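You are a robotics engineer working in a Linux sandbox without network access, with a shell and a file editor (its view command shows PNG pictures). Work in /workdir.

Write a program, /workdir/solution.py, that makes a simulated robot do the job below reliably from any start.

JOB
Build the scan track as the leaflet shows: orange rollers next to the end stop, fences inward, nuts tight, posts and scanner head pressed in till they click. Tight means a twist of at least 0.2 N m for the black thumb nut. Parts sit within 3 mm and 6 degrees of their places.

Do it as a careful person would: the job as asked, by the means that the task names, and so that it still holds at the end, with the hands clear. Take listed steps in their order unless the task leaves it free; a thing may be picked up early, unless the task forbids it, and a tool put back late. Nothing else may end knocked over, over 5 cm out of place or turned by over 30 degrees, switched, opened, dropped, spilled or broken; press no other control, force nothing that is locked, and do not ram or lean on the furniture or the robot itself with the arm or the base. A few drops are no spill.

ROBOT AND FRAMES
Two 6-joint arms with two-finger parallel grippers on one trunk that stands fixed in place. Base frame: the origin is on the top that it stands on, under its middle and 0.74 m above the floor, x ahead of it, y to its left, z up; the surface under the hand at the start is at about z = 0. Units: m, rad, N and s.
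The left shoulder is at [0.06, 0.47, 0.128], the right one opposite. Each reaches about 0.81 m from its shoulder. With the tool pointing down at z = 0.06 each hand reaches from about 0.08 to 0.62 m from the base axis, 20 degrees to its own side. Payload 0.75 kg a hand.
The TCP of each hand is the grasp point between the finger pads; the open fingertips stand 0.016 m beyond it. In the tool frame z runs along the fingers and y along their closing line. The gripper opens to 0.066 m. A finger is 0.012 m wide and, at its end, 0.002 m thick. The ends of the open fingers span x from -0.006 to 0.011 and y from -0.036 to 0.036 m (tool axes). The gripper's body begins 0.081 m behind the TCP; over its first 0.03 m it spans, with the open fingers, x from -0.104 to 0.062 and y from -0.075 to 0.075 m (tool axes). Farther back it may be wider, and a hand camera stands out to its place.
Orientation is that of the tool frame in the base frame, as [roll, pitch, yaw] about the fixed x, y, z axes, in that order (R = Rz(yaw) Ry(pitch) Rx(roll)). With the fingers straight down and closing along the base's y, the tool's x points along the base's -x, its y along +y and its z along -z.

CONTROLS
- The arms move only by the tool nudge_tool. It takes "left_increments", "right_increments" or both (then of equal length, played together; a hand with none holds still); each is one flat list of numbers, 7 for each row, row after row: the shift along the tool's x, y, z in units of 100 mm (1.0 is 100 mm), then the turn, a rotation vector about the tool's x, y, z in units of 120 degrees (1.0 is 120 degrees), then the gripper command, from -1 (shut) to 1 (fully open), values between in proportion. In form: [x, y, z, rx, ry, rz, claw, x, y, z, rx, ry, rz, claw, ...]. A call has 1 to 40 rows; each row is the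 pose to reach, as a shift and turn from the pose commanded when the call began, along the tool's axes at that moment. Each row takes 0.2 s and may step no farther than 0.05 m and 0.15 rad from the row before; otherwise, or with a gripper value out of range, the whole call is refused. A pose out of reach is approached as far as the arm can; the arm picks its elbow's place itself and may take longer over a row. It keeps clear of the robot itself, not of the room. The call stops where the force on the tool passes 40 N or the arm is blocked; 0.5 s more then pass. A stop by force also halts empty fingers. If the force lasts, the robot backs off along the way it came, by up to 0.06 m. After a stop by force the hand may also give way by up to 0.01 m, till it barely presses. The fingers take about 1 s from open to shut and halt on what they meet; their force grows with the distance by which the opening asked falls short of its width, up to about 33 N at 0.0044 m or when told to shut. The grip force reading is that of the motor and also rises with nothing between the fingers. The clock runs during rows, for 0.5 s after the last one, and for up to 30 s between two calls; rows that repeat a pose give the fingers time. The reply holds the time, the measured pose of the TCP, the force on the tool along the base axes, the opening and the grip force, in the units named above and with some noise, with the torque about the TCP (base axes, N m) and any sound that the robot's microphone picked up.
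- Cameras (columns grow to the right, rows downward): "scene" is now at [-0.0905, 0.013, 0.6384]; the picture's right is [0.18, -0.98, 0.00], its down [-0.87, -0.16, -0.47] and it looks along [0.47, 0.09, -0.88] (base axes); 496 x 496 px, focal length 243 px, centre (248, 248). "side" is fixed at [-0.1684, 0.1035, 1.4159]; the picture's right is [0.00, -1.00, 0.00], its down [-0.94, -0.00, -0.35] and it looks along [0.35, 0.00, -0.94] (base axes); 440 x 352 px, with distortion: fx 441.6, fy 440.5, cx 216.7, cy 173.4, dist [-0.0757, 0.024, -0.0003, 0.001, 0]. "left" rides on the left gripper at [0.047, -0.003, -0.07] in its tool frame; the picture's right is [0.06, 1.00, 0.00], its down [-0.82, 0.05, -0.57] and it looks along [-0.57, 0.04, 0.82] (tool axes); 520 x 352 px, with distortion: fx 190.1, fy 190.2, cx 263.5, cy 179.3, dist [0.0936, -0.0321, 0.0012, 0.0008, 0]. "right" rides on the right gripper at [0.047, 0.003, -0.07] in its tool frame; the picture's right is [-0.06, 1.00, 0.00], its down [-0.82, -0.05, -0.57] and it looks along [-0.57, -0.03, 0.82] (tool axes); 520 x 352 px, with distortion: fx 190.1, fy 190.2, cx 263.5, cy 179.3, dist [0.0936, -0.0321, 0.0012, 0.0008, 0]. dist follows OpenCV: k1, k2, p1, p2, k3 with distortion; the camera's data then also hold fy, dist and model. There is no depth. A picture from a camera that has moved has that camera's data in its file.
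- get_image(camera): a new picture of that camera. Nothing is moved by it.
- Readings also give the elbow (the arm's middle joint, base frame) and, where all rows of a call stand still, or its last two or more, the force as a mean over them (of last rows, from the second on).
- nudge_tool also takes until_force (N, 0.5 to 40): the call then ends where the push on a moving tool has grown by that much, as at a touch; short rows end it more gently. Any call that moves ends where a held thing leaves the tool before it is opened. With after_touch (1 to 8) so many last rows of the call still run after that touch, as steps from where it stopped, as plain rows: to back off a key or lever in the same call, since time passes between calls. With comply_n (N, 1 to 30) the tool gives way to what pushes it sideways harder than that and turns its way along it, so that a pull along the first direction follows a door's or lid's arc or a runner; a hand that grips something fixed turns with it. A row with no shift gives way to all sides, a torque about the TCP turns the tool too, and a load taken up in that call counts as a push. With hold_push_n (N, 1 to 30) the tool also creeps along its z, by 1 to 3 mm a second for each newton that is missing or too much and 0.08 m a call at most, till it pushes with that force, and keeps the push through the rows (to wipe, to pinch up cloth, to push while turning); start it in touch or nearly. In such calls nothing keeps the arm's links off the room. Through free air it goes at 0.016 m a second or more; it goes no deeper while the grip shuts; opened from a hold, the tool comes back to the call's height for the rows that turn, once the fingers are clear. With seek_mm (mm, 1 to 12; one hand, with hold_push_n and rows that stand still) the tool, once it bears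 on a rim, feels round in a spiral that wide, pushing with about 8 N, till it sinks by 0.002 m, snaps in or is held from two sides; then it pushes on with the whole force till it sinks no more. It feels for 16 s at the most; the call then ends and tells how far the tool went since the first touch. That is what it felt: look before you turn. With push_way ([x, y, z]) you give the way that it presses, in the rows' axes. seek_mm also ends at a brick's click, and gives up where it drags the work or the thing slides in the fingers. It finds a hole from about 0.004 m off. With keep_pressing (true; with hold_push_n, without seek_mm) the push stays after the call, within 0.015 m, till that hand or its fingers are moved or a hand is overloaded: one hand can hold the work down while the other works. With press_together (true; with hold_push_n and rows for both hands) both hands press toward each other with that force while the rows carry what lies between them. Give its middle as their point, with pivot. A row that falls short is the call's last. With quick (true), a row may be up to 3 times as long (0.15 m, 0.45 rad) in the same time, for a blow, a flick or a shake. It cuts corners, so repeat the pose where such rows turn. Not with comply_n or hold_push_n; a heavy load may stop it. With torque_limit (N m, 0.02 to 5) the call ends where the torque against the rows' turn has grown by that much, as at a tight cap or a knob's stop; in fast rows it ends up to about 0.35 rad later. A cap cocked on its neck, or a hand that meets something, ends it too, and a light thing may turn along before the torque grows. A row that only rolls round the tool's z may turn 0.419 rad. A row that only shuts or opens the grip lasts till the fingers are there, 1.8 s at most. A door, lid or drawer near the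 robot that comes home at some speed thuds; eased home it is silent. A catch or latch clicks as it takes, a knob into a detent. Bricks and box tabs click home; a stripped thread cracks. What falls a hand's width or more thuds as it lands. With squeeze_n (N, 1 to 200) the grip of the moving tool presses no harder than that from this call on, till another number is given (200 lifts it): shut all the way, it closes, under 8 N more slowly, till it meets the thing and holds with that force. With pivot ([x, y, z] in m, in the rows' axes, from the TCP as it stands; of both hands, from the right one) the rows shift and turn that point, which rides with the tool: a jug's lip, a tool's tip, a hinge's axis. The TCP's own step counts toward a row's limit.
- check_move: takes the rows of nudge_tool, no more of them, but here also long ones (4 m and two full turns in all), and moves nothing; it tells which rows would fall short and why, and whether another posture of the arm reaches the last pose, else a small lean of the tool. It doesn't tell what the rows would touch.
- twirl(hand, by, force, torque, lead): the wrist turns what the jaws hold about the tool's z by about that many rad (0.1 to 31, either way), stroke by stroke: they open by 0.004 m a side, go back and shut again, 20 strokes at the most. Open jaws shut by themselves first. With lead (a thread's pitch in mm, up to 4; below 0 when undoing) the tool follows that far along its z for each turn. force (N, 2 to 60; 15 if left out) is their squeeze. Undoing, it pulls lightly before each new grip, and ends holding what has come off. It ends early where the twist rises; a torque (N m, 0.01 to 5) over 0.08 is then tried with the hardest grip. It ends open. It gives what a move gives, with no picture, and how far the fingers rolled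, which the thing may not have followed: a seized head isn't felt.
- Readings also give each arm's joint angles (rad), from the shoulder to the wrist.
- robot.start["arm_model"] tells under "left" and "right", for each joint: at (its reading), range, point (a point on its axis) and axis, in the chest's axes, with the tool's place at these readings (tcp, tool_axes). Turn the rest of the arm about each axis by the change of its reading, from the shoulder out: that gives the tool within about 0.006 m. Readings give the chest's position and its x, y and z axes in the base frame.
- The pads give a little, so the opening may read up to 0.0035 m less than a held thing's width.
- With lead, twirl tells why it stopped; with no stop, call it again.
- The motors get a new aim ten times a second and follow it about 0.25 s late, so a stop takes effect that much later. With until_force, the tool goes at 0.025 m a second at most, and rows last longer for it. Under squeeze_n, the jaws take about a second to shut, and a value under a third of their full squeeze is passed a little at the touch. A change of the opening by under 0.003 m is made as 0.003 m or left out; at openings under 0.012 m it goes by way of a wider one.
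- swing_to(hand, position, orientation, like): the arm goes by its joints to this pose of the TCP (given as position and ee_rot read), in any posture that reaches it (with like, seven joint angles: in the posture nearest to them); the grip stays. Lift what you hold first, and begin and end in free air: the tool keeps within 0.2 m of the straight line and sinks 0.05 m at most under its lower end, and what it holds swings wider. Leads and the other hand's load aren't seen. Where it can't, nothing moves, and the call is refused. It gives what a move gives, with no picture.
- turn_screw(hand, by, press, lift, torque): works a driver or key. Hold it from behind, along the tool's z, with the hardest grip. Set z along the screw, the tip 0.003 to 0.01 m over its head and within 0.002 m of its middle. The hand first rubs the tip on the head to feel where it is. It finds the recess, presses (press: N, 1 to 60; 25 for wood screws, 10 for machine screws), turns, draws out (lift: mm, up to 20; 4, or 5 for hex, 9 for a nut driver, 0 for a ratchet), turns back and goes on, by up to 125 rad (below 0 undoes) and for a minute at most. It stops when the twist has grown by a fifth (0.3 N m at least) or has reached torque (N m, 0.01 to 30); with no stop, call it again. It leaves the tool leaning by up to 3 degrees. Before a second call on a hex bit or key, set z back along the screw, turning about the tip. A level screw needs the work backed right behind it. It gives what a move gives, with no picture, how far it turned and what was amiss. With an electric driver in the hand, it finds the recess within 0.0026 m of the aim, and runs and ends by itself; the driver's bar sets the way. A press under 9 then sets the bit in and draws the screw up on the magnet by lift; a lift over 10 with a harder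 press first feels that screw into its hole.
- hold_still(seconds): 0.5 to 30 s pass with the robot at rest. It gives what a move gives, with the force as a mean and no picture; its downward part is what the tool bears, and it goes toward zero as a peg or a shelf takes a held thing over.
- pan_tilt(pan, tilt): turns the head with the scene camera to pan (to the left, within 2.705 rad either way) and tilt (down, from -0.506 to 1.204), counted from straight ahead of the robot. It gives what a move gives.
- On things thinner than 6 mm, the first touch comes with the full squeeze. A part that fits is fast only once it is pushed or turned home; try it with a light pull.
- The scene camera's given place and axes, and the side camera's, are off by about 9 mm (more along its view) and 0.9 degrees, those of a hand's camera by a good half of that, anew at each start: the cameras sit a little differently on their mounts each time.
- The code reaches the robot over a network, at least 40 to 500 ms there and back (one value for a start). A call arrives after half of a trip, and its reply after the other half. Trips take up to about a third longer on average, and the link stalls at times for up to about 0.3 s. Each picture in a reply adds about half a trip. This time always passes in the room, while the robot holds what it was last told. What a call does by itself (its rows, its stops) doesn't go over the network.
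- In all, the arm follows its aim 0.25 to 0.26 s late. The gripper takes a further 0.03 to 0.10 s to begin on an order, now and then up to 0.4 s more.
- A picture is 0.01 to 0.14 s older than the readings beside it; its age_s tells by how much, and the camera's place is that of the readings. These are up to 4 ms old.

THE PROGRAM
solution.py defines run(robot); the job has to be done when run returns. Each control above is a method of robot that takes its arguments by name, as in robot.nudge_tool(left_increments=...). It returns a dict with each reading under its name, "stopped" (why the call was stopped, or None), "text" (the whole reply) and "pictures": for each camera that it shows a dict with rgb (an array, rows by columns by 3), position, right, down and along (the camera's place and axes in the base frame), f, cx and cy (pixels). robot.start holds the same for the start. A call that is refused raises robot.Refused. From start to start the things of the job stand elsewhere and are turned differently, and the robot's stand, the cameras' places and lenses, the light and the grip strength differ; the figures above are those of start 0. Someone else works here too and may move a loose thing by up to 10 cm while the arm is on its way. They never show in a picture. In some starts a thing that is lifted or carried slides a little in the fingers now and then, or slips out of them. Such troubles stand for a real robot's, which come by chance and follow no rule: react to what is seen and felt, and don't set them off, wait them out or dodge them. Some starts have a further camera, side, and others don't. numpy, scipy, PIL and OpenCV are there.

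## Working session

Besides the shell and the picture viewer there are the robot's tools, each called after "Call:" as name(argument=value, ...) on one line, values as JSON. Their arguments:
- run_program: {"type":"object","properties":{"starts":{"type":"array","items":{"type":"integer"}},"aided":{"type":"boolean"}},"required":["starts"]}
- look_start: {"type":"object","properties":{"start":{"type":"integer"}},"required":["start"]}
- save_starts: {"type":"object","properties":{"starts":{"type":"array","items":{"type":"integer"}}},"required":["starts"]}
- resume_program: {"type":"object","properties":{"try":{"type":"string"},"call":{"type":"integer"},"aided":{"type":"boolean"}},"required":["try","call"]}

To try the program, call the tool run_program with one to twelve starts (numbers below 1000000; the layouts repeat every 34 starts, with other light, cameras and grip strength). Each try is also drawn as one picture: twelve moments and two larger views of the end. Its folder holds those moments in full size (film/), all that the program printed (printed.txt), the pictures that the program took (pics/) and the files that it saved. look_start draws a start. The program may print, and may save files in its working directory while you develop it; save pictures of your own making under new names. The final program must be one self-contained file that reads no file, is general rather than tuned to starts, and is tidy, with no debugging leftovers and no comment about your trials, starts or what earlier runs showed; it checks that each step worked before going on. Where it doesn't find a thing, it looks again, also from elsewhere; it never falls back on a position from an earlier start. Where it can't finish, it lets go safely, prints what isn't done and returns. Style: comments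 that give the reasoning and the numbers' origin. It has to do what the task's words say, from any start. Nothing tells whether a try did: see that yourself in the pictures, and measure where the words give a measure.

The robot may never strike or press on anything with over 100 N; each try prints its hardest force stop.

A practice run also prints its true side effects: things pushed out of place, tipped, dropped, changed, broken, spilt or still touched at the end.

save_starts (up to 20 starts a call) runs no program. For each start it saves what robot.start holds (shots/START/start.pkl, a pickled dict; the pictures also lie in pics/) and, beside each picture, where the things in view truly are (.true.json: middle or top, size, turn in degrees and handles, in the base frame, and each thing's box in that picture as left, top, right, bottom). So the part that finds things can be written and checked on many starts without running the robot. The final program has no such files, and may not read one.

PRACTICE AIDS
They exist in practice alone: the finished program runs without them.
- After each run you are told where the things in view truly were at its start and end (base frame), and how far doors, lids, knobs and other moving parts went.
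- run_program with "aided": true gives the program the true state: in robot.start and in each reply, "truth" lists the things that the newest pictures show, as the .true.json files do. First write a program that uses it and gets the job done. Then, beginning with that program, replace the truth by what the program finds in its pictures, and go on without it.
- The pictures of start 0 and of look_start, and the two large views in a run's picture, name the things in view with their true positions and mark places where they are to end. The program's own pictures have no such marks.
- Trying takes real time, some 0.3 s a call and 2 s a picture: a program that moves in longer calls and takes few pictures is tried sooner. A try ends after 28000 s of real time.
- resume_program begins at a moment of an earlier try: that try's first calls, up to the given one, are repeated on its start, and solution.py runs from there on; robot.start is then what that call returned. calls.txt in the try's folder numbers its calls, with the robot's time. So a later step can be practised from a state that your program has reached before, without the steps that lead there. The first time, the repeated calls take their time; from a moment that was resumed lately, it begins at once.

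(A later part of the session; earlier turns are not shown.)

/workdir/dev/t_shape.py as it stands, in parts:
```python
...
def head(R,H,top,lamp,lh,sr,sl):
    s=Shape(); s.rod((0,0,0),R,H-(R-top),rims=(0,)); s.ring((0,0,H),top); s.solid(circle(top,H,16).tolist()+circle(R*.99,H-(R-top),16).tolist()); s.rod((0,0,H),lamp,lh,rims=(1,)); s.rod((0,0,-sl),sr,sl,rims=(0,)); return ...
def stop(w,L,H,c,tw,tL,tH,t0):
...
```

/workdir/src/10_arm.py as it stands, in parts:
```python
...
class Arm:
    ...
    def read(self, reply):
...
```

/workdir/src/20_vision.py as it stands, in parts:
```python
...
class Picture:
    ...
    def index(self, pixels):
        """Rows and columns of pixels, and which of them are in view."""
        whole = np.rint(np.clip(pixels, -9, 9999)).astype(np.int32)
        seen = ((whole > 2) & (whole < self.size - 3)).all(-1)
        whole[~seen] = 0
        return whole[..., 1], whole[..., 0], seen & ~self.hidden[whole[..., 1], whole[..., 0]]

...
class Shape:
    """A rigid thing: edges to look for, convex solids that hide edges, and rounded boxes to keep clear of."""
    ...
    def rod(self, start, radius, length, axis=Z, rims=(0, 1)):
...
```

```bash
cd /workdir && cat src/60_job.py src/90_dev.py
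```

```text
# ----------------------------------------------------------------------------------- the job

CONTACT = 6.0           # N; joint friction alone reads up to about 4
HARDEST_PUSH = 32.0     # N; a push fit takes up to 25, and a call stops at 40
TIGHT = 0.38            # N m: the 0.2 asked for, 0.1 of the wrist's friction, and a margin
NUT_TRAVEL, NUT_PITCH = 8.4, 1.25       # from where a nut rests on its stud down to the rail; per turn
# Where a blocked part is tried next. Its chamfers catch it from about 2 mm off.
PECKS = [(0, 0), (0, 0), (0, 0), (1.8, 0), (-0.9, 1.6), (-0.9, -1.6), (0, 0), (-2.5, 0), (1.3, 2.2), (1.3, -2.2)]


def misfit(kind, pose, goal):
    """How far a part lies beside its goal and above it, at its worst point."""
    misses = apply(pose, kind.probes) - apply(goal @ kind.alike, kind.probes)
    misses = misses[norm(misses).max(1).argmin()]
    return norm(misses[:, :2]).max(), misses[:, 2].max()


def sits(kind, pose, goal):
    """A part that is caught on an edge stands 10 mm or more too high there; pictures tell heights to 2 mm."""
    beside, above = misfit(kind, pose, goal)
    log('  misfit %.1f %.1f' % (beside, above))
    return beside < 4.5 and above < 5.5


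class Job:
    def __init__(self, robot):
        self.bench = Bench(robot)

    @property
    def frame(self):
        return self.bench.of_kind(FRAME)[0]

    def see(self, picture, part, *covariances, slide=0):
        """Measure a part near its known pose, searching wider if need be; False if the picture does not show it."""
        best = Fit(part.pose)
        for covariance in covariances:
            fit = measure(picture, part.kind, part.pose, covariance, self.bench.others(part), slide)
            if fit.score > best.score + 0.05:
                best = fit
            if best.score > 0.4:
                break
        if best.score < part.kind.least_fit:
            return False
        part.update(best.pose)
        return True

    def see_frame(self, picture):
        """The frame does not move, but measuring it anew takes out what error the arm has in this posture."""
        self.see(picture, self.frame, doubt(self.frame.pose, 1.0, 0.5, 0.3, 0.1))

    def see_lying(self, arm, part):
        picture = self.bench.picture(arm.hand)
        if part.carrier is self.frame:
            self.see_frame(picture)
        if not self.see(picture, part, doubt(part.pose, *part.doubt), doubt(part.pose, *ASKEW), slide=2 * part.kind.slide):
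            self.bench.parts.remove(part)
            self.hint = part.pose[:3, 3]
            raise Trouble(f"a {part.kind.name} is not where it was")

    def see_held(self, arm, part, carrier):
        """Measure a part in the fingers, which fix it well only along their closing line."""
        picture = self.bench.picture(arm.hand)
        if carrier is self.frame:
            self.see_frame(picture)
        axes = np.kron(np.eye(2), part.local[:3, :3].T)
        axes[:3, 3:] = part.local[:3, :3].T @ np.cross(part.local[:3, 3], np.eye(3))
        covariance = axes @ np.diag(np.square([2, 0.8, 2, 1 * DEG, 3 * DEG, 0.8 * DEG])) @ axes.T
        if not self.see(picture, part, covariance, 9 * covariance, slide=part.kind.slide // 2):
            raise Trouble(f"the {part.kind.name} is not seen in the fingers")

    def reach_for(self, part, choose):
        """Bring the open fingers around a part by the move that choose() plans, looking at it twice on the way."""
        for _ in range(4):
            move = choose()
            if not move:
                raise Trouble(f"no hand can reach the {part.kind.name} as needed")
            log('PLAN', part.kind.name, move.arm.hand, 'cost %.1f' % move.cost, 'final', move.final, show(part.pose @ move.pick), show(move.goal @ move.drop))
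            arm, planned = move.arm, part.pose @ move.pick
            self.trying = part, move
            arm.opening = OPEN
            self.bench.travel(arm, arm.solve(planned @ shift(z=-STAND_OFF))[0])
            self.see_lying(arm, part)
            change = step_between(planned, part.pose @ move.pick)
            if norm(change[:3]) > 12 or norm(change[3:]) > 6 * DEG:
                continue
            arm.settle(part.pose @ move.pick @ shift(z=-36), within=2.5, tries=2)
            self.see_lying(arm, part)
            if apart(planned, part.pose @ move.pick) > 15:
                arm.glide(arm.pose @ shift(z=-24))
                continue
            arm.opening = move.opening
            for back in (24, 10, 0):
                miss = arm.settle(part.pose @ move.pick @ shift(z=-back), within=1.5, tries=2)
                log('  pick', back, miss, arm.force)
            return move
        raise Trouble(f"the {part.kind.name} does not stay put")

    def pick(self, part, move):
        arm, kind = move.arm, part.kind
        arm.set_fingers(0)
        log('  closed', '%.1f' % arm.gap, arm.reply[arm.hand + '_finger_force'], show6(step_between(part.pose @ move.pick, arm.pose)), arm.force)
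        if not arm.grips(kind.width):
            raise Trouble(f"the fingers missed the {kind.name}")
        part.origin = Part(kind, part.pose, part.carrier)
        lift = lift_from(kind, part.carrier)
        part.put(arm.pose @ invert(move.grasp), arm)
        if not arm.glide(raised(arm.pose, lift), learn=False):
            raise Trouble(f"the {kind.name} could not be lifted: {arm.stopped}")
        log('  lifted', '%.1f' % arm.gap, arm.force)

    def lower(self, part, arm, tool, touch):
        """Lower a part in steps short enough to press only lightly on what it meets; gives how it lies from its goal."""
        point = part.local[:3, 3]
        arm.settle(raised(tool, touch + 9), point, tries=1)
        miss = arm.settle(raised(tool, touch + 4), point, within=1.0, tries=3)
        log('  over', miss, arm.force)
        for height in np.arange(touch, -12, -4.0):
            if not arm.glide(raised(tool, height), learn=False):
                raise Trouble(f"the {part.kind.name} could not be lowered: {arm.stopped}")
            miss = (apply(arm.pose, point[None]) - apply(tool, point[None]))[0]
            log('  down %.1f' % height, miss, arm.force)
            if arm.force[Z] > CONTACT + 3 * (miss[Z] > 3) or miss[Z] - height > 8:
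                break
        return miss

    def insert(self, part, arm, goal):
        """Lower a held part into its goal, anew and a little aside while it is blocked. A nut only meets its stud."""
        kind = part.kind
        touch = kind.first_touch if goal.carrier else 0
        for offset in PECKS:
            self.see_held(arm, part, goal.carrier)
            tools = goal.pose @ kind.alike @ invert(part.local)
            tool = shift(*offset) @ tools[norm(step_between(arm.pose, tools)[:, 3:]).argmin()]
            miss = self.lower(part, arm, tool, touch)
            if not goal.carrier:
                return
            if kind is NUT:
                if norm(miss[:2]) < 2 and self.start_thread(arm):
                    return
            elif miss[Z] < touch / 2:
                self.see_held(arm, part, goal.carrier)
                if sits(kind, part.pose, goal.pose):
                    return
            if not arm.glide(raised(tool, touch + 12), learn=False):
                raise Trouble(f"the {kind.name} could not be lifted again: {arm.stopped}")
            arm.fix_aim()
        raise Trouble(f"the {kind.name} does not go into its seat")

    def free_roll(self, arm):
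        """The wrist's widest range about its angle over which the hand's body stays clear."""
        wrists = np.arange(-2.8, 2.81, 0.1)
        joints = np.c_[np.tile(arm.joints[:5], (len(wrists), 1)), wrists]
        blocked = wrists[self.bench.obstacles().clearance(*arm_balls(arm, joints, HAND_BALLS)) < 15]
        return (blocked[blocked < arm.joints[5]].max(initial=-2.9) + 0.1, blocked[blocked > arm.joints[5]].min(initial=2.9) - 0.1)

    def start_thread(self, arm):
        """Give the nut its first turn; True if a light pull then shows that the stud holds it."""
        arm.press(4 - arm.force[Z])
        self.rolled = -arm.joints[5]
        arm.roll(self.free_roll(arm)[1], torque_limit=0.25)
        self.rolled += arm.joints[5]
        start = arm.pose
        log('  first turn %.2f' % self.rolled, arm.force, '%.2f' % arm.twist)
        for height in (3, 6, 9):
            arm.glide(raised(start, height), learn=False)
            risen = arm.pose[Z, 3] - start[Z, 3]
            log('  pull', height, '%.1f' % risen, arm.force)
            if risen > 3 or arm.force[Z] < -CONTACT - 1:
                break
        arm.relax()
        return risen <= 3

    def screw_down(self, arm, seat):
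        """Turn a nut in long strokes till the twist rises, then in small steps till it is tight."""
        first, last = self.free_roll(arm)
        for _ in range(int(60 / (last - first)) + 4):
            arm.set_fingers(NUT.width + NUT.spare)
            arm.fix_aim()
            arm.roll(first)
            height = NUT_TRAVEL - NUT_PITCH * self.rolled / (2 * np.pi)
            joints = arm.solve(seat @ shift(z=NUT_GRASP + max(height, 0.5)) @ DOWN)[0]
            miss = arm.settle(arm.tool(np.r_[joints[:5], first]), within=1.2, tries=3)
            arm.set_fingers(NUT.width)
            arm.set_fingers(0)
            log('  regrip', miss, '%.1f' % arm.gap, arm.force)
            if not arm.grips(NUT.width):
                raise Trouble("a nut has left its stud")
            # A stop takes effect a quarter of a second late, so the strokes slow down near the rail.
            free = arm.roll(last, 0.41 if height > 2.2 else 0.15, torque_limit=0.2)
            self.rolled += arm.joints[5] - first
            log('  stroke %.1f' % self.rolled, free, '%.2f' % arm.twist, '%.1f' % arm.gap, arm.force)
            if not free and self.tighten(arm, last) and self.rolled > 25:
                return
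        raise Trouble("a nut does not come tight")

    def tighten(self, arm, last):
        """The wrist gives 10 N m per rad, so each step adds at most 0.15 N m."""
        for _ in range(16):
            if arm.aim[5] > last + 0.1 or not arm.roll(arm.aim[5] + 0.015 + 0.1 * max(0.2 - arm.twist, 0)):
                break
            log('  tighten %.3f %.2f' % (arm.joints[5], arm.twist), '%.1f' % arm.gap)
            if arm.twist > TIGHT:
                return True
        return False

    def let_go(self, part, arm, pose, carrier):
        arm.relax()
        arm.set_fingers(part.kind.width + part.kind.spare)
        part.put(pose, carrier)
        part.doubt = JUST_SEEN
        self.withdraw(arm)

    def withdraw(self, arm):
        arm.glide(arm.pose @ shift(z=-30), learn=False)
        arm.opening = OPEN
        arm.glide(arm.pose @ shift(z=30 - STAND_OFF))

    def carry(self, part, arm, goal, tool):
        self.bench.travel(arm, arm.solve(raised(tool, lift_from(part.kind, goal.carrier)))[0])
        self.insert(part, arm, goal)

    def fit(self, part, seat):
        """Bring a part to its seat, by way of another place if no one grasp will do."""
        for _ in range(3):
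            move = self.reach_for(part, lambda: plan(self.bench, part, seat))
            arm, goal = move.arm, Part(part.kind, move.goal, move.carrier)
            self.pick(part, move)
            clicks = arm.clicks
            self.carry(part, arm, goal, goal.pose @ move.drop)
            if move.final and part.kind is NUT:
                part.put(goal.pose, self.frame)
                self.screw_down(arm, goal.pose)
            self.let_go(part, arm, goal.pose, goal.carrier)
            self.see_lying(arm, part)
            if move.final and sits(part.kind, part.pose, goal.pose):
                log('RESULT', part.kind.name, show6(step_between(seat, part.local)))
                part.local, part.seated = seat, True
                part.clicked = arm.clicks > clicks
                return
        raise Trouble(f"the {part.kind.name} does not sit in its seat")

    def press_home(self, part):
        """Push a part that stands in its seat, harder and harder, until it clicks."""
        seat = part.local
        arm = self.reach_for(part, lambda: plan_press(self.bench, part)).arm
        part.local, clicks = seat, arm.clicks
        if part.kind.pressed.width:
            arm.set_fingers(0)
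        start = arm.pose
        arm.glide(raised(start, -3), learn=False)
        for _ in range(14):
            slid = arm.pose[:3, 3] - start[:3, 3]
            log('  press', slid, arm.force, '%.1f' % arm.gap)
            if arm.clicks > clicks or arm.force[Z] > HARDEST_PUSH or norm(slid[:2]) > 5 or slid[Z] < -9 or not arm.press(4):
                break
        part.clicked = arm.clicks > clicks
        arm.relax()
        arm.set_fingers(part.kind.pressed.width + part.kind.pressed.spare)
        self.withdraw(arm)
        if not part.clicked:
            raise Trouble(f"the {part.kind.name} did not click")

    def recover(self):
        """After a trouble, leave both hands empty and clear."""
        if self.trying:
            part, move = self.trying
            part.failures.append((move.arm, move.grasp))
        for arm in self.bench.arms:
            part = self.bench.held_by(arm)
            if part and arm.grips(part.kind.width):
                arm.glide(raised(arm.pose, 20), learn=False)
                self.carry(part, arm, part.origin, part.origin.pose @ invert(part.local))
                self.let_go(part, arm, part.origin.pose, part.origin.carrier)
            elif part:
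                self.bench.parts.remove(part)
                self.hint = part.pose[:3, 3]
            elif self.trying and arm is move.arm:
                arm.relax()
                arm.set_fingers(max(arm.opening, move.opening))
                if arm.pose[Z, 3] < 250:
                    self.withdraw(arm)

    def attempt(self, action, *arguments):
        for _ in range(6):
            self.trying = None
            try:
                return action(*arguments)
            except Trouble as trouble:
                log('TROUBLE', trouble)
                print(f"{trouble}; trying again")
                last = trouble
            self.recover()
        raise last

    def fill(self, kind, seat, count):
        if len(self.bench.of_kind(kind)) < count:
            search(self.bench, kind, count, self.hint)
        loose = [part for part in self.bench.of_kind(kind) if not part.seated]
        moves = [plan(self.bench, part, seat) for part in loose]
        part = loose[np.argmin([move.cost if move else np.inf for move in moves])]
        self.fit(part, seat)
        return part

    def build(self, steps=STEPS):
        self.hint = None
        for kind, seats in steps:
            count = len(seats)
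            taken = [part.local for part in self.bench.of_kind(kind) if part.seated]
            seats = [seat for seat in seats if not any(apart(seat, other) < 1 for other in taken)]
            while seats:
                checkpoint(self, kind.name)
                loose = [part for part in self.bench.of_kind(kind) if not part.seated] or [self.frame]
                # The far seats come first, while the hand can still lean in over the near ones.
                seat = seats.pop(np.argmax([apart(self.frame.pose @ seat, loose[0].pose) for seat in seats]))
                part = self.attempt(self.fill, kind, seat, count)
                if kind.pressed and not part.clicked:
                    self.attempt(self.press_home, part)


def run(robot):
    job = Job(robot)
    survey(job.bench)
    calibrate(job.bench)
    survey(job.bench)
    job.build()
    for arm in job.bench.arms:
        job.bench.park(arm)
    print("the scan track is built")


# ================================================================ development hooks (not in the final file)
import pickle, os, time, sys, traceback, glob
np.set_printoptions(suppress=True, precision=2, linewidth=200)
DEV = dict(n=0, base=0, pics=0, draw=True, t0=time.time(), depth=0, out='dbg', log='dev.log')
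KINDS = {name: value for name, value in list(globals().items()) if isinstance(value, Kind)}


def show(T):
    return '(%.1f %.1f %.1f|yaw %.1f tilt %.1f)' % (*T[:3, 3], np.degrees(np.arctan2(T[1, 0], T[0, 0])), np.degrees(np.arccos(np.clip(T[2, 2], -1, 1))))


def show6(s):
    return '[%.1f %.1f %.1f|%.1f %.1f %.1f]' % (*s[:3], *np.degrees(s[3:]))


def log(*a):
    with open(DEV['log'], 'a') as f:
        print('#%d' % DEV['n'], *a, file=f)


class Logged:
    def __init__(self, robot):
        self._r, self.start, self.Refused = robot, robot.start, robot.Refused
        self._f = open('log.pkl', 'wb')
        pickle.dump(('start', None, robot.start), self._f)

    def __getattr__(self, name):
        def call(**kw):
            DEV['n'] += 1
            try:
                r = getattr(self._r, name)(**kw)
            except self.Refused as e:
                log('REFUSED', name, e)
                pickle.dump((name, kw, str(e)), self._f)
                raise
            s = dict(r)
            if s.get('pictures'):
                s['pictures'] = {c: dict(p, rgb=cv2.imencode('.png', p['rgb'])[1]) for c, p in s['pictures'].items()}
            pickle.dump((name, kw, s), self._f)
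            self._f.flush()
            if r.get('stopped'):
                log('STOPPED', name, r['stopped'])
            extra = [l for l in r.get('text', '').splitlines() if 'joints allow a turn' not in l and not l.startswith(('stops so far', 'stopped in', 'left_', 'right_', 't:', 'chest', 'head pan'))]
            if extra and name != 'get_image':
                log('TEXT', name, ' | '.join(extra))
            return r
        return call


_measure, _detect = measure, detect


def overlay(picture, kind, prior, fit, others):
    k = 2
    im = picture.rgb.copy()
    im[picture.hidden] = im[picture.hidden] // 2 + np.array([25, 0, 25], np.uint8)
    im = cv2.resize(np.ascontiguousarray(im[..., ::-1]), None, fx=k, fy=k, interpolation=cv2.INTER_CUBIC)
    for pose, col in ((prior, (255, 0, 255)), (fit.pose, (0, 255, 0))):
        for u, v in Outline(picture, kind.shape, pose, others).pixels:
            x, y = int(round((u + .5) * k - .5)), int(round((v + .5) * k - .5))
            im[y:y + 1 + (col[1] > 0), x:x + 1 + (col[1] > 0)] = col
    cv2.putText(im, '#%d %s %.2f' % (DEV['n'], kind.name, fit.score), (5, 20), 0, 0.7, (0, 255, 255), 2)
    os.makedirs(DEV['out'], exist_ok=True)
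    name = '%s/%04d_%s' % (DEV['out'], DEV['n'], kind.name.split()[-1])
    name += '_%d' % len(glob.glob(name + '*'))
    cv2.imwrite(name + '.jpg', im, [cv2.IMWRITE_JPEG_QUALITY, 92])


def measure(picture, kind, prior, covariance, others=(), slide=0):
    fit = _measure(picture, kind, prior, covariance, others, slide)
    if not DEV['depth']:
        names = {id(k.shape): n for n, k in KINDS.items()}
        with open('cases.pkl', 'ab') as f:
            pickle.dump(dict(n=DEV['n'], kind=names[id(kind.shape)], camera=picture.pose, hidden=cv2.imencode('.png', picture.hidden.astype(np.uint8))[1], grey=picture.grey,
                             prior=prior, covariance=covariance, others=[(names[id(a)], b) for a, b in others], slide=slide, pose=fit.pose, support=fit.support, by=sys._getframe(2).f_code.co_name), f)
        sd = np.sqrt(np.diag(np.linalg.inv(fit.information + np.linalg.inv(covariance))))
        log('  fit', kind.name, show(fit.pose), 'moved', show6(step_between(prior, fit.pose)), 'sd', show6(sd), 'score %.2f' % fit.score, fit.support, 'col %.2f' % colour_score(picture, kind, fit.pose))
        if DEV['draw']:
            overlay(picture, kind, prior, fit, others)
    return fit


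def detect(picture, kind, count, allowed, others=()):
    DEV['depth'] += 1
    fits = _detect(picture, kind, count, allowed, others)
    DEV['depth'] -= 1
    log('  detect', kind.name, count, *['%s %.2f' % (show(f.pose), f.score) for f in fits])
    return fits


class Saver(pickle.Pickler):
    def persistent_id(self, obj):
        if isinstance(obj, Kind):
            return next(n for n, k in KINDS.items() if k is obj)
        if isinstance(obj, Logged) or obj is DEV.get('robot', self):
            return 'robot'
        if isinstance(obj, type) and obj.__name__ in ('Arm', 'Part', 'Bench', 'Shape', 'Job', 'Move'):
            return 'class ' + obj.__name__


class Loader(pickle.Unpickler):
    def persistent_load(self, pid):
        return DEV['robot'] if pid == 'robot' else globals()[pid[6:]] if pid.startswith('class ') else KINDS[pid]


def checkpoint(obj, tag=''):
    os.makedirs('ck', exist_ok=True)
    with open('ck/%04d.pkl' % DEV['n'], 'wb') as f:
        Saver(f).dump(obj)
    log('CHECKPOINT', tag, 'real %.0f s' % (time.time() - DEV['t0']))


def restore(path):
    DEV['n'] = int(os.path.basename(path)[:4])
    return Loader(open(path, 'rb')).load()


_run = globals().get('run')


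def run(robot):
    robot = DEV['robot'] = Logged(robot)
    try:
        globals().get('experiment', _run)(robot)
    except Exception:
        log(traceback.format_exc())
        print(traceback.format_exc()[-500:])
    log('END real %.0f s' % (time.time() - DEV['t0']))
```

View /workdir/start0/pics/000_scene.png

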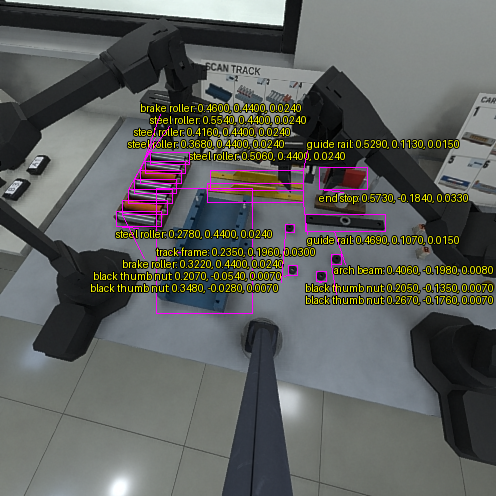

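```bash
cd /workdir
cat dev/t_shape.py; cat dev/h.py; cat build.py; ls runs
```

```text
from h import *
def optimise(build,params,C,steps=(1.0,0.5,0.25),fixed=()):
    P=[case_pic(c) for c in C]; poses=[c['pose'] for c in C]
    for (p,_,_),c in zip(P,C): p.maps={}
    def ev(par,update=False):
        sh=build(**par); tot=[]
        for i,((pic,k,others),c) in enumerate(zip(P,C)):
            f=fit_edges(pic,sh,poses[i],c['prior'],c['covariance'],others); s=step_between(c['prior'],f.pose)
            tot.append(f.support.mean()-0.003*s@np.linalg.inv(c['covariance'])@s)
            if update: poses[i]=f.pose
        return np.mean(tot)
    best=ev(params,True); print('start %.3f'%best)
    for st in steps:
        for _ in range(2):
            for k in params:
                if k in fixed: continue
                for d in(st,-st):
                    moved=False
                    while True:
                        q=dict(params); q[k]+=d; v=ev(q)
                        if v>best+2e-4: best,params,moved=v,q,True
                        else: break
                    if moved: break
            best=ev(params,True)
        print(st,'%.3f'%best,params,flush=True)
    sh=build(**params); ims=[]
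    for (pic,k,others),c,pose in zip(P,C,poses):
        f=fit_edges(pic,sh,pose,c['prior'],c['covariance'],others); print(c['run'],c['n'],c['by'],show(f.pose),s6(step_between(c['prior'],f.pose)),f.support)
        im=bright(canvas(pic,2)); dots(im,Outline(pic,sh,f.pose,others).pixels,2,(0,255,0),1); ims.append(im[:,340:700])
    save(tile(ims[:8],4),sys.argv[1])
runs=['015_start0','015_start2','015_start5','015_start8']
def cs(kind,ok=lambda c:True): return [c for r in runs for c in firsts(load_cases(r,lambda c:c['kind']==kind)) if ok(c)]
def beam(L,w,t,R,H,r,h):
    s=Shape(); s.box((-L,-w,0),(L,w,t)); s.rod((0,0,t),R,H-t); s.ring((0,0,H),r)
    for x in(-106,106): s.ring((x,0,t),h)
    return s
def head(R,H,top,lamp,lh,sr,sl):
    s=Shape(); s.rod((0,0,0),R,H-(R-top),rims=(0,)); s.ring((0,0,H),top); s.solid(circle(top,H,16).tolist()+circle(R*.99,H-(R-top),16).tolist()); s.rod((0,0,H),lamp,lh,rims=(1,)); s.rod((0,0,-sl),sr,sl,rims=(0,)); return s
def stop(w,L,H,c,tw,tL,tH,t0):
    s=Shape()
    s.line(*[(x*(w),y*(L-c),H-c) for x,y in((1,1),(1,-1))]); s.line(*[(x*(w),y*(L-c),H-c) for x,y in((-1,1),(-1,-1))])
    for y in(1,-1):
        s.line((w-c,y*L,H-c),(c-w,y*L,H-c)); s.line((w-c,y*L,c),(c-w,y*L,c))
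        for x in(1,-1): s.line((x*(w-c/2),y*(L-c/2),c),(x*(w-c/2),y*(L-c/2),H-c))
        s.box((-tw,y*L,t0),(tw,y*tL,tH))
    for x in(1,-1): s.line((x*w,L-c,c),(x*w,c-L,c))
    s.solid(lattice((c/2-w,w-c/2),(c/2-L,L-c/2),(c/2,H-c/2)))
    return s
def stop2(w,L,H,z0,tw,tL,tH,t0,r):
    s=Shape(); s.box((-w,-L,z0),(w,L,H),max(r,.3))
    for y in(1,-1): s.box((-tw,y*L,t0),(tw,y*tL,tH))
    return s
def post(R,S,r,T,top,pr,pl):
    s=Shape(); s.rod((0,0,0),R,S); s.rod((0,0,S),r,T-S-(r-top),rims=(0,)); s.ring((0,0,T),top); s.solid(circle(top,T,16).tolist()+circle(r*.99,T-(r-top),16).tolist()); s.rod((0,0,-pl),pr,pl,rims=(0,)); return s
w=sys.argv[1]
if w=='beam': optimise(beam,dict(L=122,w=16,t=10,R=15,H=16,r=10,h=5.5),cs('BEAM',lambda c:c['n'] in(737,740,748,756,801,806)),fixed=('L','w'))
if w=='head': optimise(head,dict(R=21,H=28,top=19,lamp=8.3,lh=1.5,sr=9,sl=17),cs('HEAD',lambda c:c['n'] in(808,811,818,840,863,885)),fixed=('R',))
if w=='stop': optimise(stop2,dict(w=10,L=62.5,H=66,z0=0,tw=3,tL=74.5,tH=37,t0=1,r=2.5),cs('STOP',lambda c:c['support'].min()>.1)[::2],fixed=('tL','w','H'))
if w=='post': optimise(post,dict(R=8,S=114.5,r=4.8,T=129.5,top=3.5,pr=4.8,pl=15.3),cs('POST',lambda c:c['support'].min()>.26)[::2],fixed=('R',))
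import glob,pickle,json,sys,time,os
import numpy as np,cv2
np.set_printoptions(suppress=True,precision=2,linewidth=200)
for _p in sorted(glob.glob('/workdir/src/[0-8]*.py')): exec(compile(open(_p).read(),_p,'exec'),globals())
sys.path.insert(0,'/workdir/dev')
from lay import things
class Fake:
    class Refused(Exception): pass
    def __init__(s,start): s.start=start
def shot(s): return pickle.load(open(f'/workdir/shots/{s}/start.pkl','rb'))
def canvas(pic,scale=3,hide=False):
    im=pic.rgb.copy()
    if hide: im[pic.hidden]=im[pic.hidden]//2+np.array([60,0,60],np.uint8)
    return cv2.resize(np.ascontiguousarray(im[...,::-1]),None,fx=scale,fy=scale,interpolation=cv2.INTER_CUBIC)
def dots(im,px,scale=3,col=(0,255,0),r=1):
    for u,v in px:
        x,y=int(round((u+.5)*scale-.5)),int(round((v+.5)*scale-.5))
        if 0<=x<im.shape[1] and 0<=y<im.shape[0]: im[y:y+r,x:x+r]=col
def draw(im,pic,kind,pose,scale=3,col=(0,255,0),others=(),r=2):
    dots(im,Outline(pic,kind.shape,pose,others).pixels,scale,col,r)
def crop(im,scale,x0,y0,x1,y1): return im[y0*scale:y1*scale,x0*scale:x1*scale]
def tile(ims,cols):
    h=max(i.shape[0] for i in ims);w=max(i.shape[1] for i in ims)
    ims=[np.pad(i,((0,h-i.shape[0]),(0,w-i.shape[1]),(0,0))) for i in ims]
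    while len(ims)%cols: ims.append(np.zeros_like(ims[0]))
    return np.vstack([np.hstack(ims[i:i+cols]) for i in range(0,len(ims),cols)])
def save(im,name='a'): cv2.imwrite(f'/workdir/view/{name}.png',im)
def yaw_of(T): return np.degrees(np.arctan2(T[1,0],T[0,0]))
def show(T): return '(%.1f %.1f %.1f | yaw %.1f tilt %.1f)'%(*T[:3,3],yaw_of(T),np.degrees(np.arccos(np.clip(T[2,2],-1,1))))
def load_log(run):
    f=open(glob.glob(f'/workdir/runs/{run}/log.pkl')[0],'rb'); L=[]
    while True:
        try: L.append(pickle.load(f))
        except EOFError: break
    for name,kw,r in L[1:]:
        if isinstance(r,dict):
            for p in (r.get('pictures') or {}).values(): p['rgb']=cv2.imdecode(p['rgb'],1)
    return L
class Loader(pickle.Unpickler):
    def persistent_load(s,pid): return None if pid=='robot' else globals()[pid[6:]] if pid.startswith('class ') else globals()[pid]
def load_ck(run,n=None):
    fs=sorted(glob.glob(f'/workdir/runs/{run}/ck/*.pkl'))
    if n is not None: fs=[f for f in fs if int(os.path.basename(f)[:4])<=n]
    return Loader(open(fs[-1],'rb')).load()
class One:
    def __init__(s,r,start=None): s.r=r; s.start=start
    def get_image(s,camera): return s.r
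def pic_at(L,n,bench):
    bench.robot=One(L[n][2],L[0][2]); cam=L[n][1]['camera']
    r=next(L[k][2] for k in range(n,-1,-1) if isinstance(L[k][2],dict) and 'left_position' in L[k][2])
    for a in bench.arms: a.clicks=0; a.read(r)
    return bench.picture(cam)
def true_bench(s):
    b=Bench(Fake(shot(s))); T=things(s); P=lambda t,z=0:shift(*(1000*np.array(t['centre'][:2])),z)@turn(Z,t['yaw']*DEG)
    for a in b.arms: a.joints=a.parking.copy()
    g=lambda n:[t for t in T if n in t['name']]
    b.parts.append(Part(FRAME,P(g('frame')[0],5)))
    ro=np.array([t['centre'][:2] for t in g('roller')])*1000; tray=Part(TRAY,shift(ro[:,0].min()+138,ro[0,1])); b.parts.append(tray)
    for t in g('roller'): b.parts.append(Part(ORANGE if 'brake' in t['name'] else STEEL,shift(*(1000*np.array(t['centre'])))@turn(Z,np.pi/2),tray))
    st=Part(STAND,shift(ro[:,0].min()+193,ro[0,1]-620)); b.parts.append(st)
    for y in STAND_PLACES: b.parts.append(Part(POST if y else HEAD,st.pose@shift(0,y,STAND_TOP),st))
    for k,n in((STOP,'end stop'),(RAIL,'rail'),(BEAM,'beam'),(NUT,'nut')):
        for t in g(n): b.parts.append(Part(k,P(t)))
    b.parts.append(Part(LEAFLET,shift(ro[:,0].min()+320,max(ro[0,1]-315,-68))@turn(Y,30.5*DEG)))
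    return b
def load_cases(run,keep=lambda c:True):
    C=[]
    with open(f'/workdir/runs/{run}/cases.pkl','rb') as f:
        while True:
            try: C.append(pickle.load(f))
            except EOFError: break
    C=[c for c in C if keep(c)]; want={c['n'] for c in C}; D={}
    with open(f'/workdir/runs/{run}/log.pkl','rb') as f:
        n=-1
        while True:
            try: name,kw,r=pickle.load(f); n+=1
            except EOFError: break
            if n in want: D[n]=r['pictures'][kw['camera']]
    for c in C: c['data']=D[c['n']]; c['run']=run
    return C
def case_pic(c):
    p=Picture(dict(c['data'],rgb=cv2.imdecode(c['data']['rgb'],1)),c['camera'],c['grey']); p.hidden=cv2.imdecode(c['hidden'],0)>0
    return p,globals()[c['kind']],[(globals()[a].shape,b) for a,b in c['others']]
def firsts(C):
    seen=set(); return [c for c in C if not((c['n'],c['kind']) in seen or seen.add((c['n'],c['kind'])))]
def s6(s): return '[%.1f %.1f %.1f|%.1f %.1f %.1f]'%(*s[:3],*np.degrees(s[3:]))
def bright(im,top=99.5): return np.clip(255*(im/np.percentile(im,top))**.8,0,255).astype(np.uint8)
#!/usr/bin/env python3
"""build.py [final | extra dev files...]: concatenates src/[0-8]*.py (+ dev hooks) into solution.py"""
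import sys,glob
parts=sorted(glob.glob('/workdir/src/[0-8]*.py'))
if sys.argv[1:]!=['final']: parts+=['/workdir/src/90_dev.py']+sys.argv[1:]
text=''.join(open(p).read() for p in parts)
compile(text,'solution.py','exec')
open('/workdir/solution.py','w').write(text)
print(len(text.splitlines()),'lines')
003_start0
004_start0
005_start0
006_start16
006_start5
006_start8
007_start0
008_start0
009_start0
009_start19
009_start2
009_start23
010_start0
010_start2
011_start0
011_start5
011_start8
012_start8
013_start0
013_start5
013_start8
014_start0
014_start5
014_start8
015_start0
015_start2
015_start5
015_start8
016_start8
```

```bash
cd /workdir && sed -i 's/dict(R=21,H=28,top=19,lamp=8.3,lh=1.5,sr=9,sl=17)/dict(R=21,H=28.5,top=20,lamp=7.8,lh=2,sr=9,sl=14)/' dev/t_shape.py && timeout 500 python3 dev/t_shape.py head && grep -n "#80[0-9]\|#81[0-9]\|#82[0-9]\|#83[0-9]\|#84[0-2]" runs/015_start0/dev.log | cut -c1-190 | head -60
```

```text
start 0.457Traceback (most recent call last):
  File "/workdir/dev/t_shape.py", line 57, in <module>
    if w=='head': optimise(head,dict(R=21,H=28.5,top=20,lamp=7.8,lh=2,sr=9,sl=14),cs('HEAD',lambda c:c['n'] in(808,811,818,840,863,885)),fixed=('R',))
                  ~~~~~~~~^^^^^^^^^^^^^^^^^^^^^^^^^^^^^^^^^^^^^^^^^^^^^^^^^^^^^^^^^^^^^^^^^^^^^^^^^^^^^^^^^^^^^^^^^^^^^^^^^^^^^^^^^^^^^^^^^^^^^^^^^^^^
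  File "/workdir/dev/t_shape.py", line 20, in optimise
    q=dict(params); q[k]+=d; v=ev(q)
                               ~~^^^
  File "/workdir/dev/t_shape.py", line 6, in ev
    sh=build(**par); tot=[]
  File "/workdir/dev/t_shape.py", line 38, in head
    s=Shape(); s.rod((0,0,0),R,H-(R-top),rims=(0,)); s.ring((0,0,H),top); s.solid(circle(top,H,16).tolist()+circle(R*.99,H-(R-top),16).tolist()); s.rod((0,0,H),lamp,lh,rims=(1,)); s.rod((0,0,-sl),sr,sl,rims=(0,)); return s
                                                                          ~~~~~~~^^^^^^^^^^^^^^^^^^^^^^^^^^^^^^^^^^^^^^^^^^^^^^^^^^^^^^^^^^^^^^^
  File "/workdir/src/20_vision.py", line 142, in solid
    self.solids.append(np.unique(np.round(ConvexHull(corners).equations, 5), axis=0))
                                          ~~~~~~~~~~^^^^^^^^^
  File "scipy/spatial/_qhull.pyx", line 2492, in scipy.spatial._qhull.ConvexHull.__init__
  File "scipy/spatial/_qhull.pyx", line 356, in scipy.spatial._qhull._Qhull.__init__
scipy.spatial._qhull.QhullError: QH6154 Qhull precision error: Initial simplex is flat (facet 1 is coplanar with the interior point)

While executing:  | qhull i Qt
Options selected for Qhull 2020.2.r 2020/08/31:
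  run-id 935536265  incidence  Qtriangulate  _pre-merge  _zero-centrum
  _max-width 42  Error-roundoff 4e-14  _one-merge 2.8e-13  _near-inside 1.4e-12
  Visible-distance 7.9e-14  U-max-coplanar 7.9e-14  Width-outside 1.6e-13
  _wide-facet 4.7e-13  _maxoutside 3.2e-13

The input to qhull appears to be less than 3 dimensional, or a
computation has overflowed.

Qhull could not construct a clearly convex simplex from points:
- p4(v4): 1.3e-15    21    28
- p12(v3): -3.9e-15   -21    28
- p0(v2):    21     0    28
- p8(v1):   -21 2.6e-15    28

The center point is coplanar with a facet, or a vertex is coplanar
with a neighboring facet.  The maximum round off error for
computing distances is 4e-14.  The center point, facets and distances
to the center point are as follows:

center point -8.882e-16 6.429e-16     28.5

facet p12 p0 p8 distance=    0
facet p4 p0 p8 distance=    0
facet p4 p12 p8 distance=    0
facet p4 p12 p0 distance=    0

These points either have a maximum or minimum x-coordinate, or
they maximize the determinant for k coordinates.  Trial points
are first selected from points that maximize a coordinate.

The min and max coordinates for each dimension are:
  0:       -21        21  difference=   42
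  1:       -21        21  difference=   42
  2:      28.5      28.5  difference=    0

If the input should be full dimensional, you have several options that
may determine an initial simplex:
  - use 'QJ'  to joggle the input and make it full dimensional
  - use 'QbB' to scale the points to the unit cube
  - use 'QR0' to randomly rotate the input for different maximum points
  - use 'Qs'  to search all points for the initial simplex
  - use 'En'  to specify a maximum roundoff error less than 4e-14.
  - trace execution with 'T3' to see the determinant for each point.

If the input is lower dimensional:
  - use 'QJ' to joggle the input and make it full dimensional
  - use 'Qbk:0Bk:0' to delete coordinate k from the input.  You should
    pick the coordinate with the least range.  The hull will have the
    correct topology.
  - determine the flat containing the points, rotate the points
    into a coordinate plane, and delete the other coordinates.
  - add one or more points to make the input full dimensional.
```

```bash
cd /workdir && python3 - <<'EOF'
s=open('dev/t_shape.py').read()
a=s.index('def head('); b=s.index('def stop(')
s=s[:a]+'''def head(R,H,top,lamp,lh,sr,sl):
    s=Shape(); s.rod((0,0,0),R,H-1,rims=(0,)); s.rod((0,0,H-1),top,1,rims=(1,)); s.rod((0,0,H),lamp,max(lh,.2),rims=(1,)); s.rod((0,0,-sl),sr,sl,rims=(0,)); return s
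'''+s[b:]
open('dev/t_shape.py','w').write(s)
EOF
timeout 500 python3 dev/t_shape.py head 2>&1 | tail -12; grep -n "#80[0-9]\|#81[0-9]\|#82[0-9]\|#83[0-9]\|#84[0-2]" runs/015_start0/dev.log | cut -c1-170 | head -50
```

```text
start 0.457
1.0 0.481 {'R': 21, 'H': 28.5, 'top': 20, 'lamp': 5.8, 'lh': 4.0, 'sr': 9, 'sl': 14}
0.5 0.484 {'R': 21, 'H': 28.5, 'top': 20, 'lamp': 5.3, 'lh': 3.5, 'sr': 9, 'sl': 14}
0.25 0.485 {'R': 21, 'H': 28.5, 'top': 20, 'lamp': 5.3, 'lh': 3.5, 'sr': 9, 'sl': 14}
015_start0 808 see_lying (468.2 -181.3 19.7 | yaw -179.2 tilt 0.3) [-1.5 1.5 0.2|-0.1 0.0 -0.0] [0.48 0.39 0.34]
015_start0 811 see_lying (468.4 -181.4 20.0 | yaw -179.2 tilt 0.7) [-0.3 -0.1 0.0|-0.3 0.1 -0.0] [0.54 0.43 0.33]
015_start0 818 see_held (245.4 196.7 198.1 | yaw 76.0 tilt 1.5) [-1.0 1.4 -1.1|0.4 -0.7 0.2] [0.6  0.49 0.47]
015_start0 840 see_held (249.3 201.0 187.1 | yaw 75.3 tilt 1.4) [2.7 0.4 -1.2|0.2 -0.6 0.0] [0.66 0.5  0.49]
015_start0 863 see_held (247.0 198.0 187.6 | yaw 75.5 tilt 1.5) [3.0 0.4 -1.3|0.3 -0.8 0.0] [0.64 0.48 0.46]
015_start0 885 see_held (248.9 201.2 186.3 | yaw 75.2 tilt 0.7) [2.3 -0.4 -1.1|-0.5 -0.6 -0.1] [0.61 0.5  0.44]
615:#800   down 0.0 [ 0.99 -0.48  1.85] [ 0.8 -1.5  6.7]
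616:#801   fit frame (232.2 196.8 4.1|yaw -179.6 tilt 0.5) moved [-0.1 -0.1 0.4|-0.0 -0.0 -0.1] sd [0.4 0.2 0.3|0.1 0.1 0.1] score 0.48 [0.48 0.55 0.52] col 0.14
617:#801   fit beam (246.1 194.4 147.9|yaw -89.7 tilt 1.4) moved [-0.1 0.0 0.3|0.1 0.6 -0.0] sd [0.1 0.1 0.3|0.6 0.2 0.1] score 0.39 [0.39 0.44 0.52] col 0.48
618:#801   fit beam (246.1 194.4 147.9|yaw -89.7 tilt 1.4) moved [-0.1 0.0 0.3|0.2 0.6 -0.0] sd [0.1 0.1 0.3|0.8 0.2 0.1] score 0.39 [0.39 0.44 0.52] col 0.48
619:#801   misfit 2.2 3.6
620:#806   fit frame (232.2 197.1 4.0|yaw -179.7 tilt 0.5) moved [0.0 -0.3 -0.1|0.0 -0.0 -0.0] sd [0.5 0.3 0.4|0.1 0.1 0.1] score 0.54 [0.55 0.55 0.54] col 0.15
621:#806   fit beam (247.0 196.0 145.1|yaw -89.8 tilt 0.5) moved [0.1 -0.6 -0.9|0.0 0.1 -0.1] sd [0.2 0.1 0.5|0.4 0.4 0.1] score 0.30 [0.33 0.41 0.3 ] col 0.74
622:#806   fit beam (247.8 195.5 146.2|yaw -89.7 tilt 4.8) moved [0.6 0.2 0.3|4.1 2.4 -0.1] sd [0.2 0.1 0.7|0.9 0.7 0.1] score 0.34 [0.39 0.42 0.34] col 0.74
623:#806   misfit 0.8 -0.7
624:#806 RESULT beam [0.1 -0.6 -0.9|0.0 0.1 -0.1]
625:#806 CHECKPOINT scanner head real 2076 s
626:#806 PLAN scanner head right cost 12.1 final True (465.8 -183.3 37.0|yaw -104.3 tilt 134.8) (246.8 192.4 179.5|yaw -105.0 tilt 134.6)
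627:#808   fit scanner head (468.2 -181.6 20.0|yaw -179.2 tilt 0.4) moved [-1.4 1.8 0.5|-0.1 0.0 -0.0] sd [0.2 0.5 0.3|0.3 0.3 2.5] score 0.35 [0.49 0.4  0.35] col 0.86
628:#808   fit scanner head (468.2 -181.4 20.0|yaw -179.1 tilt 0.8) moved [-1.4 1.6 0.6|-0.6 -0.0 0.1] sd [0.3 0.6 0.4|0.5 0.6 4.0] score 0.36 [0.49 0.4  0.36] col 0.86
629:#811   fit scanner head (468.2 -182.0 20.5|yaw -179.2 tilt 0.4) moved [-0.1 0.4 0.5|0.0 -0.0 -0.0] sd [0.2 0.4 0.2|0.3 0.3 2.5] score 0.27 [0.48 0.36 0.27] col 0.84
630:#811   fit scanner head (468.3 -181.9 19.9|yaw -179.3 tilt 0.9) moved [-0.1 0.3 -0.1|1.1 -0.5 -0.1] sd [0.2 0.5 0.2|0.5 0.5 4.0] score 0.31 [0.51 0.39 0.31] col 0.84
631:#812   pick 24 [-0.39 -0.09 -0.4 ] [-2.2 -1.4  0.7]
632:#813   pick 10 [-0.26  1.24  0.37] [-2.9 -1.2  0.8]
633:#814   pick 0 [-1.2   0.01 -0.04] [-2.8 -0.6  0.7]
634:#815   closed 40.3 33.2 [-0.7 0.3 -0.1|0.1 -0.3 -0.2] [-1.88 -1.05  0.79]
635:#816   lifted 40.3 [ 0.1 -0.4 -2.4]
636:#818   fit frame (231.8 197.2 3.9|yaw -179.5 tilt 0.4) moved [0.4 -0.1 -0.1|0.0 0.0 0.2] sd [0.6 0.7 0.5|0.1 0.1 0.2] score 0.40 [0.56 0.46 0.4 ] col 0.14
637:#818   fit scanner head (245.1 193.8 199.4|yaw 75.9 tilt 0.6) moved [-3.9 1.0 0.1|-0.0 0.1 0.1] sd [0.3 0.2 0.1|0.3 0.3 0.9] score 0.41 [0.54 0.41 0.41] col 0.85
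638:#821   over [ 0.58  0.59 -0.18] [3.2 9.6 1.9]
639:#822   down 14.0 [ 0.47 -0.94 17.51] [2.5 9.2 2.5]
640:#823   down 10.0 [ 0.61 -0.28 17.35] [1.7 1.8 9.6]
641:#825   fit frame (231.8 197.0 3.9|yaw -179.4 tilt 0.4) moved [0.0 0.2 -0.0|0.0 0.0 0.1] sd [0.6 0.6 0.4|0.1 0.1 0.2] score 0.46 [0.49 0.56 0.46] col 0.15
642:#825   fit scanner head (248.7 196.0 193.3|yaw 75.1 tilt 0.4) moved [-0.1 0.1 0.1|-0.1 0.0 -0.0] sd [0.3 0.2 0.1|0.4 0.3 0.9] score 0.40 [0.56 0.52 0.4 ] col 0.87
643:#827   over [0.64 0.28 0.12] [3.9 9.8 1.8]
644:#828   down 14.0 [ 0.46 -0.04 17.96] [3.9 8.3 2.6]
645:#829   down 10.0 [ 0.83  2.02 17.62] [2.3 2.9 9.5]
646:#831   fit frame (232.0 196.8 3.8|yaw -179.4 tilt 0.4) moved [-0.3 0.2 -0.0|0.0 0.0 0.0] sd [0.6 0.6 0.4|0.1 0.1 0.2] score 0.44 [0.53 0.53 0.44] col 0.14
647:#831   fit scanner head (248.0 196.3 192.6|yaw 75.4 tilt 1.0) moved [0.1 0.0 -0.0|0.0 -0.1 0.0] sd [0.3 0.2 0.1|0.4 0.3 0.9] score 0.40 [0.53 0.4  0.41] col 0.87
648:#835   over [ 0.75 -0.29  0.33] [-0.5  0.9  0. ]
649:#836   down 14.0 [ 1.76  2.17 17.74] [0.7 0.6 6.6]
650:#837   down 10.0 [ 1.21  0.49 17.71] [3.  8.5 1.9]
651:#838   down 6.0 [ 1.56  2.61 17.86] [0.9 0.7 7.8]
652:#840   fit frame (232.1 196.8 3.9|yaw -179.3 tilt 0.4) moved [-0.0 -0.0 0.0|0.0 0.0 0.1] sd [0.6 0.5 0.4|0.1 0.1 0.2] score 0.48 [0.48 0.62 0.5 ] col 0.15
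653:#840   fit scanner head (249.0 198.1 188.4|yaw 75.2 tilt 0.7) moved [-0.2 -0.1 0.1|-0.0 0.1 -0.0] sd [0.3 0.1 0.1|0.3 0.3 0.9] score 0.40 [0.54 0.55 0.4 ] col 0.89
654:#840   fit scanner head (249.0 198.0 188.4|yaw 75.2 tilt 0.7) moved [-0.3 -0.1 0.1|-0.1 0.1 -0.0] sd [0.3 0.2 0.1|0.4 0.3 2.6] score 0.41 [0.55 0.55 0.41] col 0.89
```

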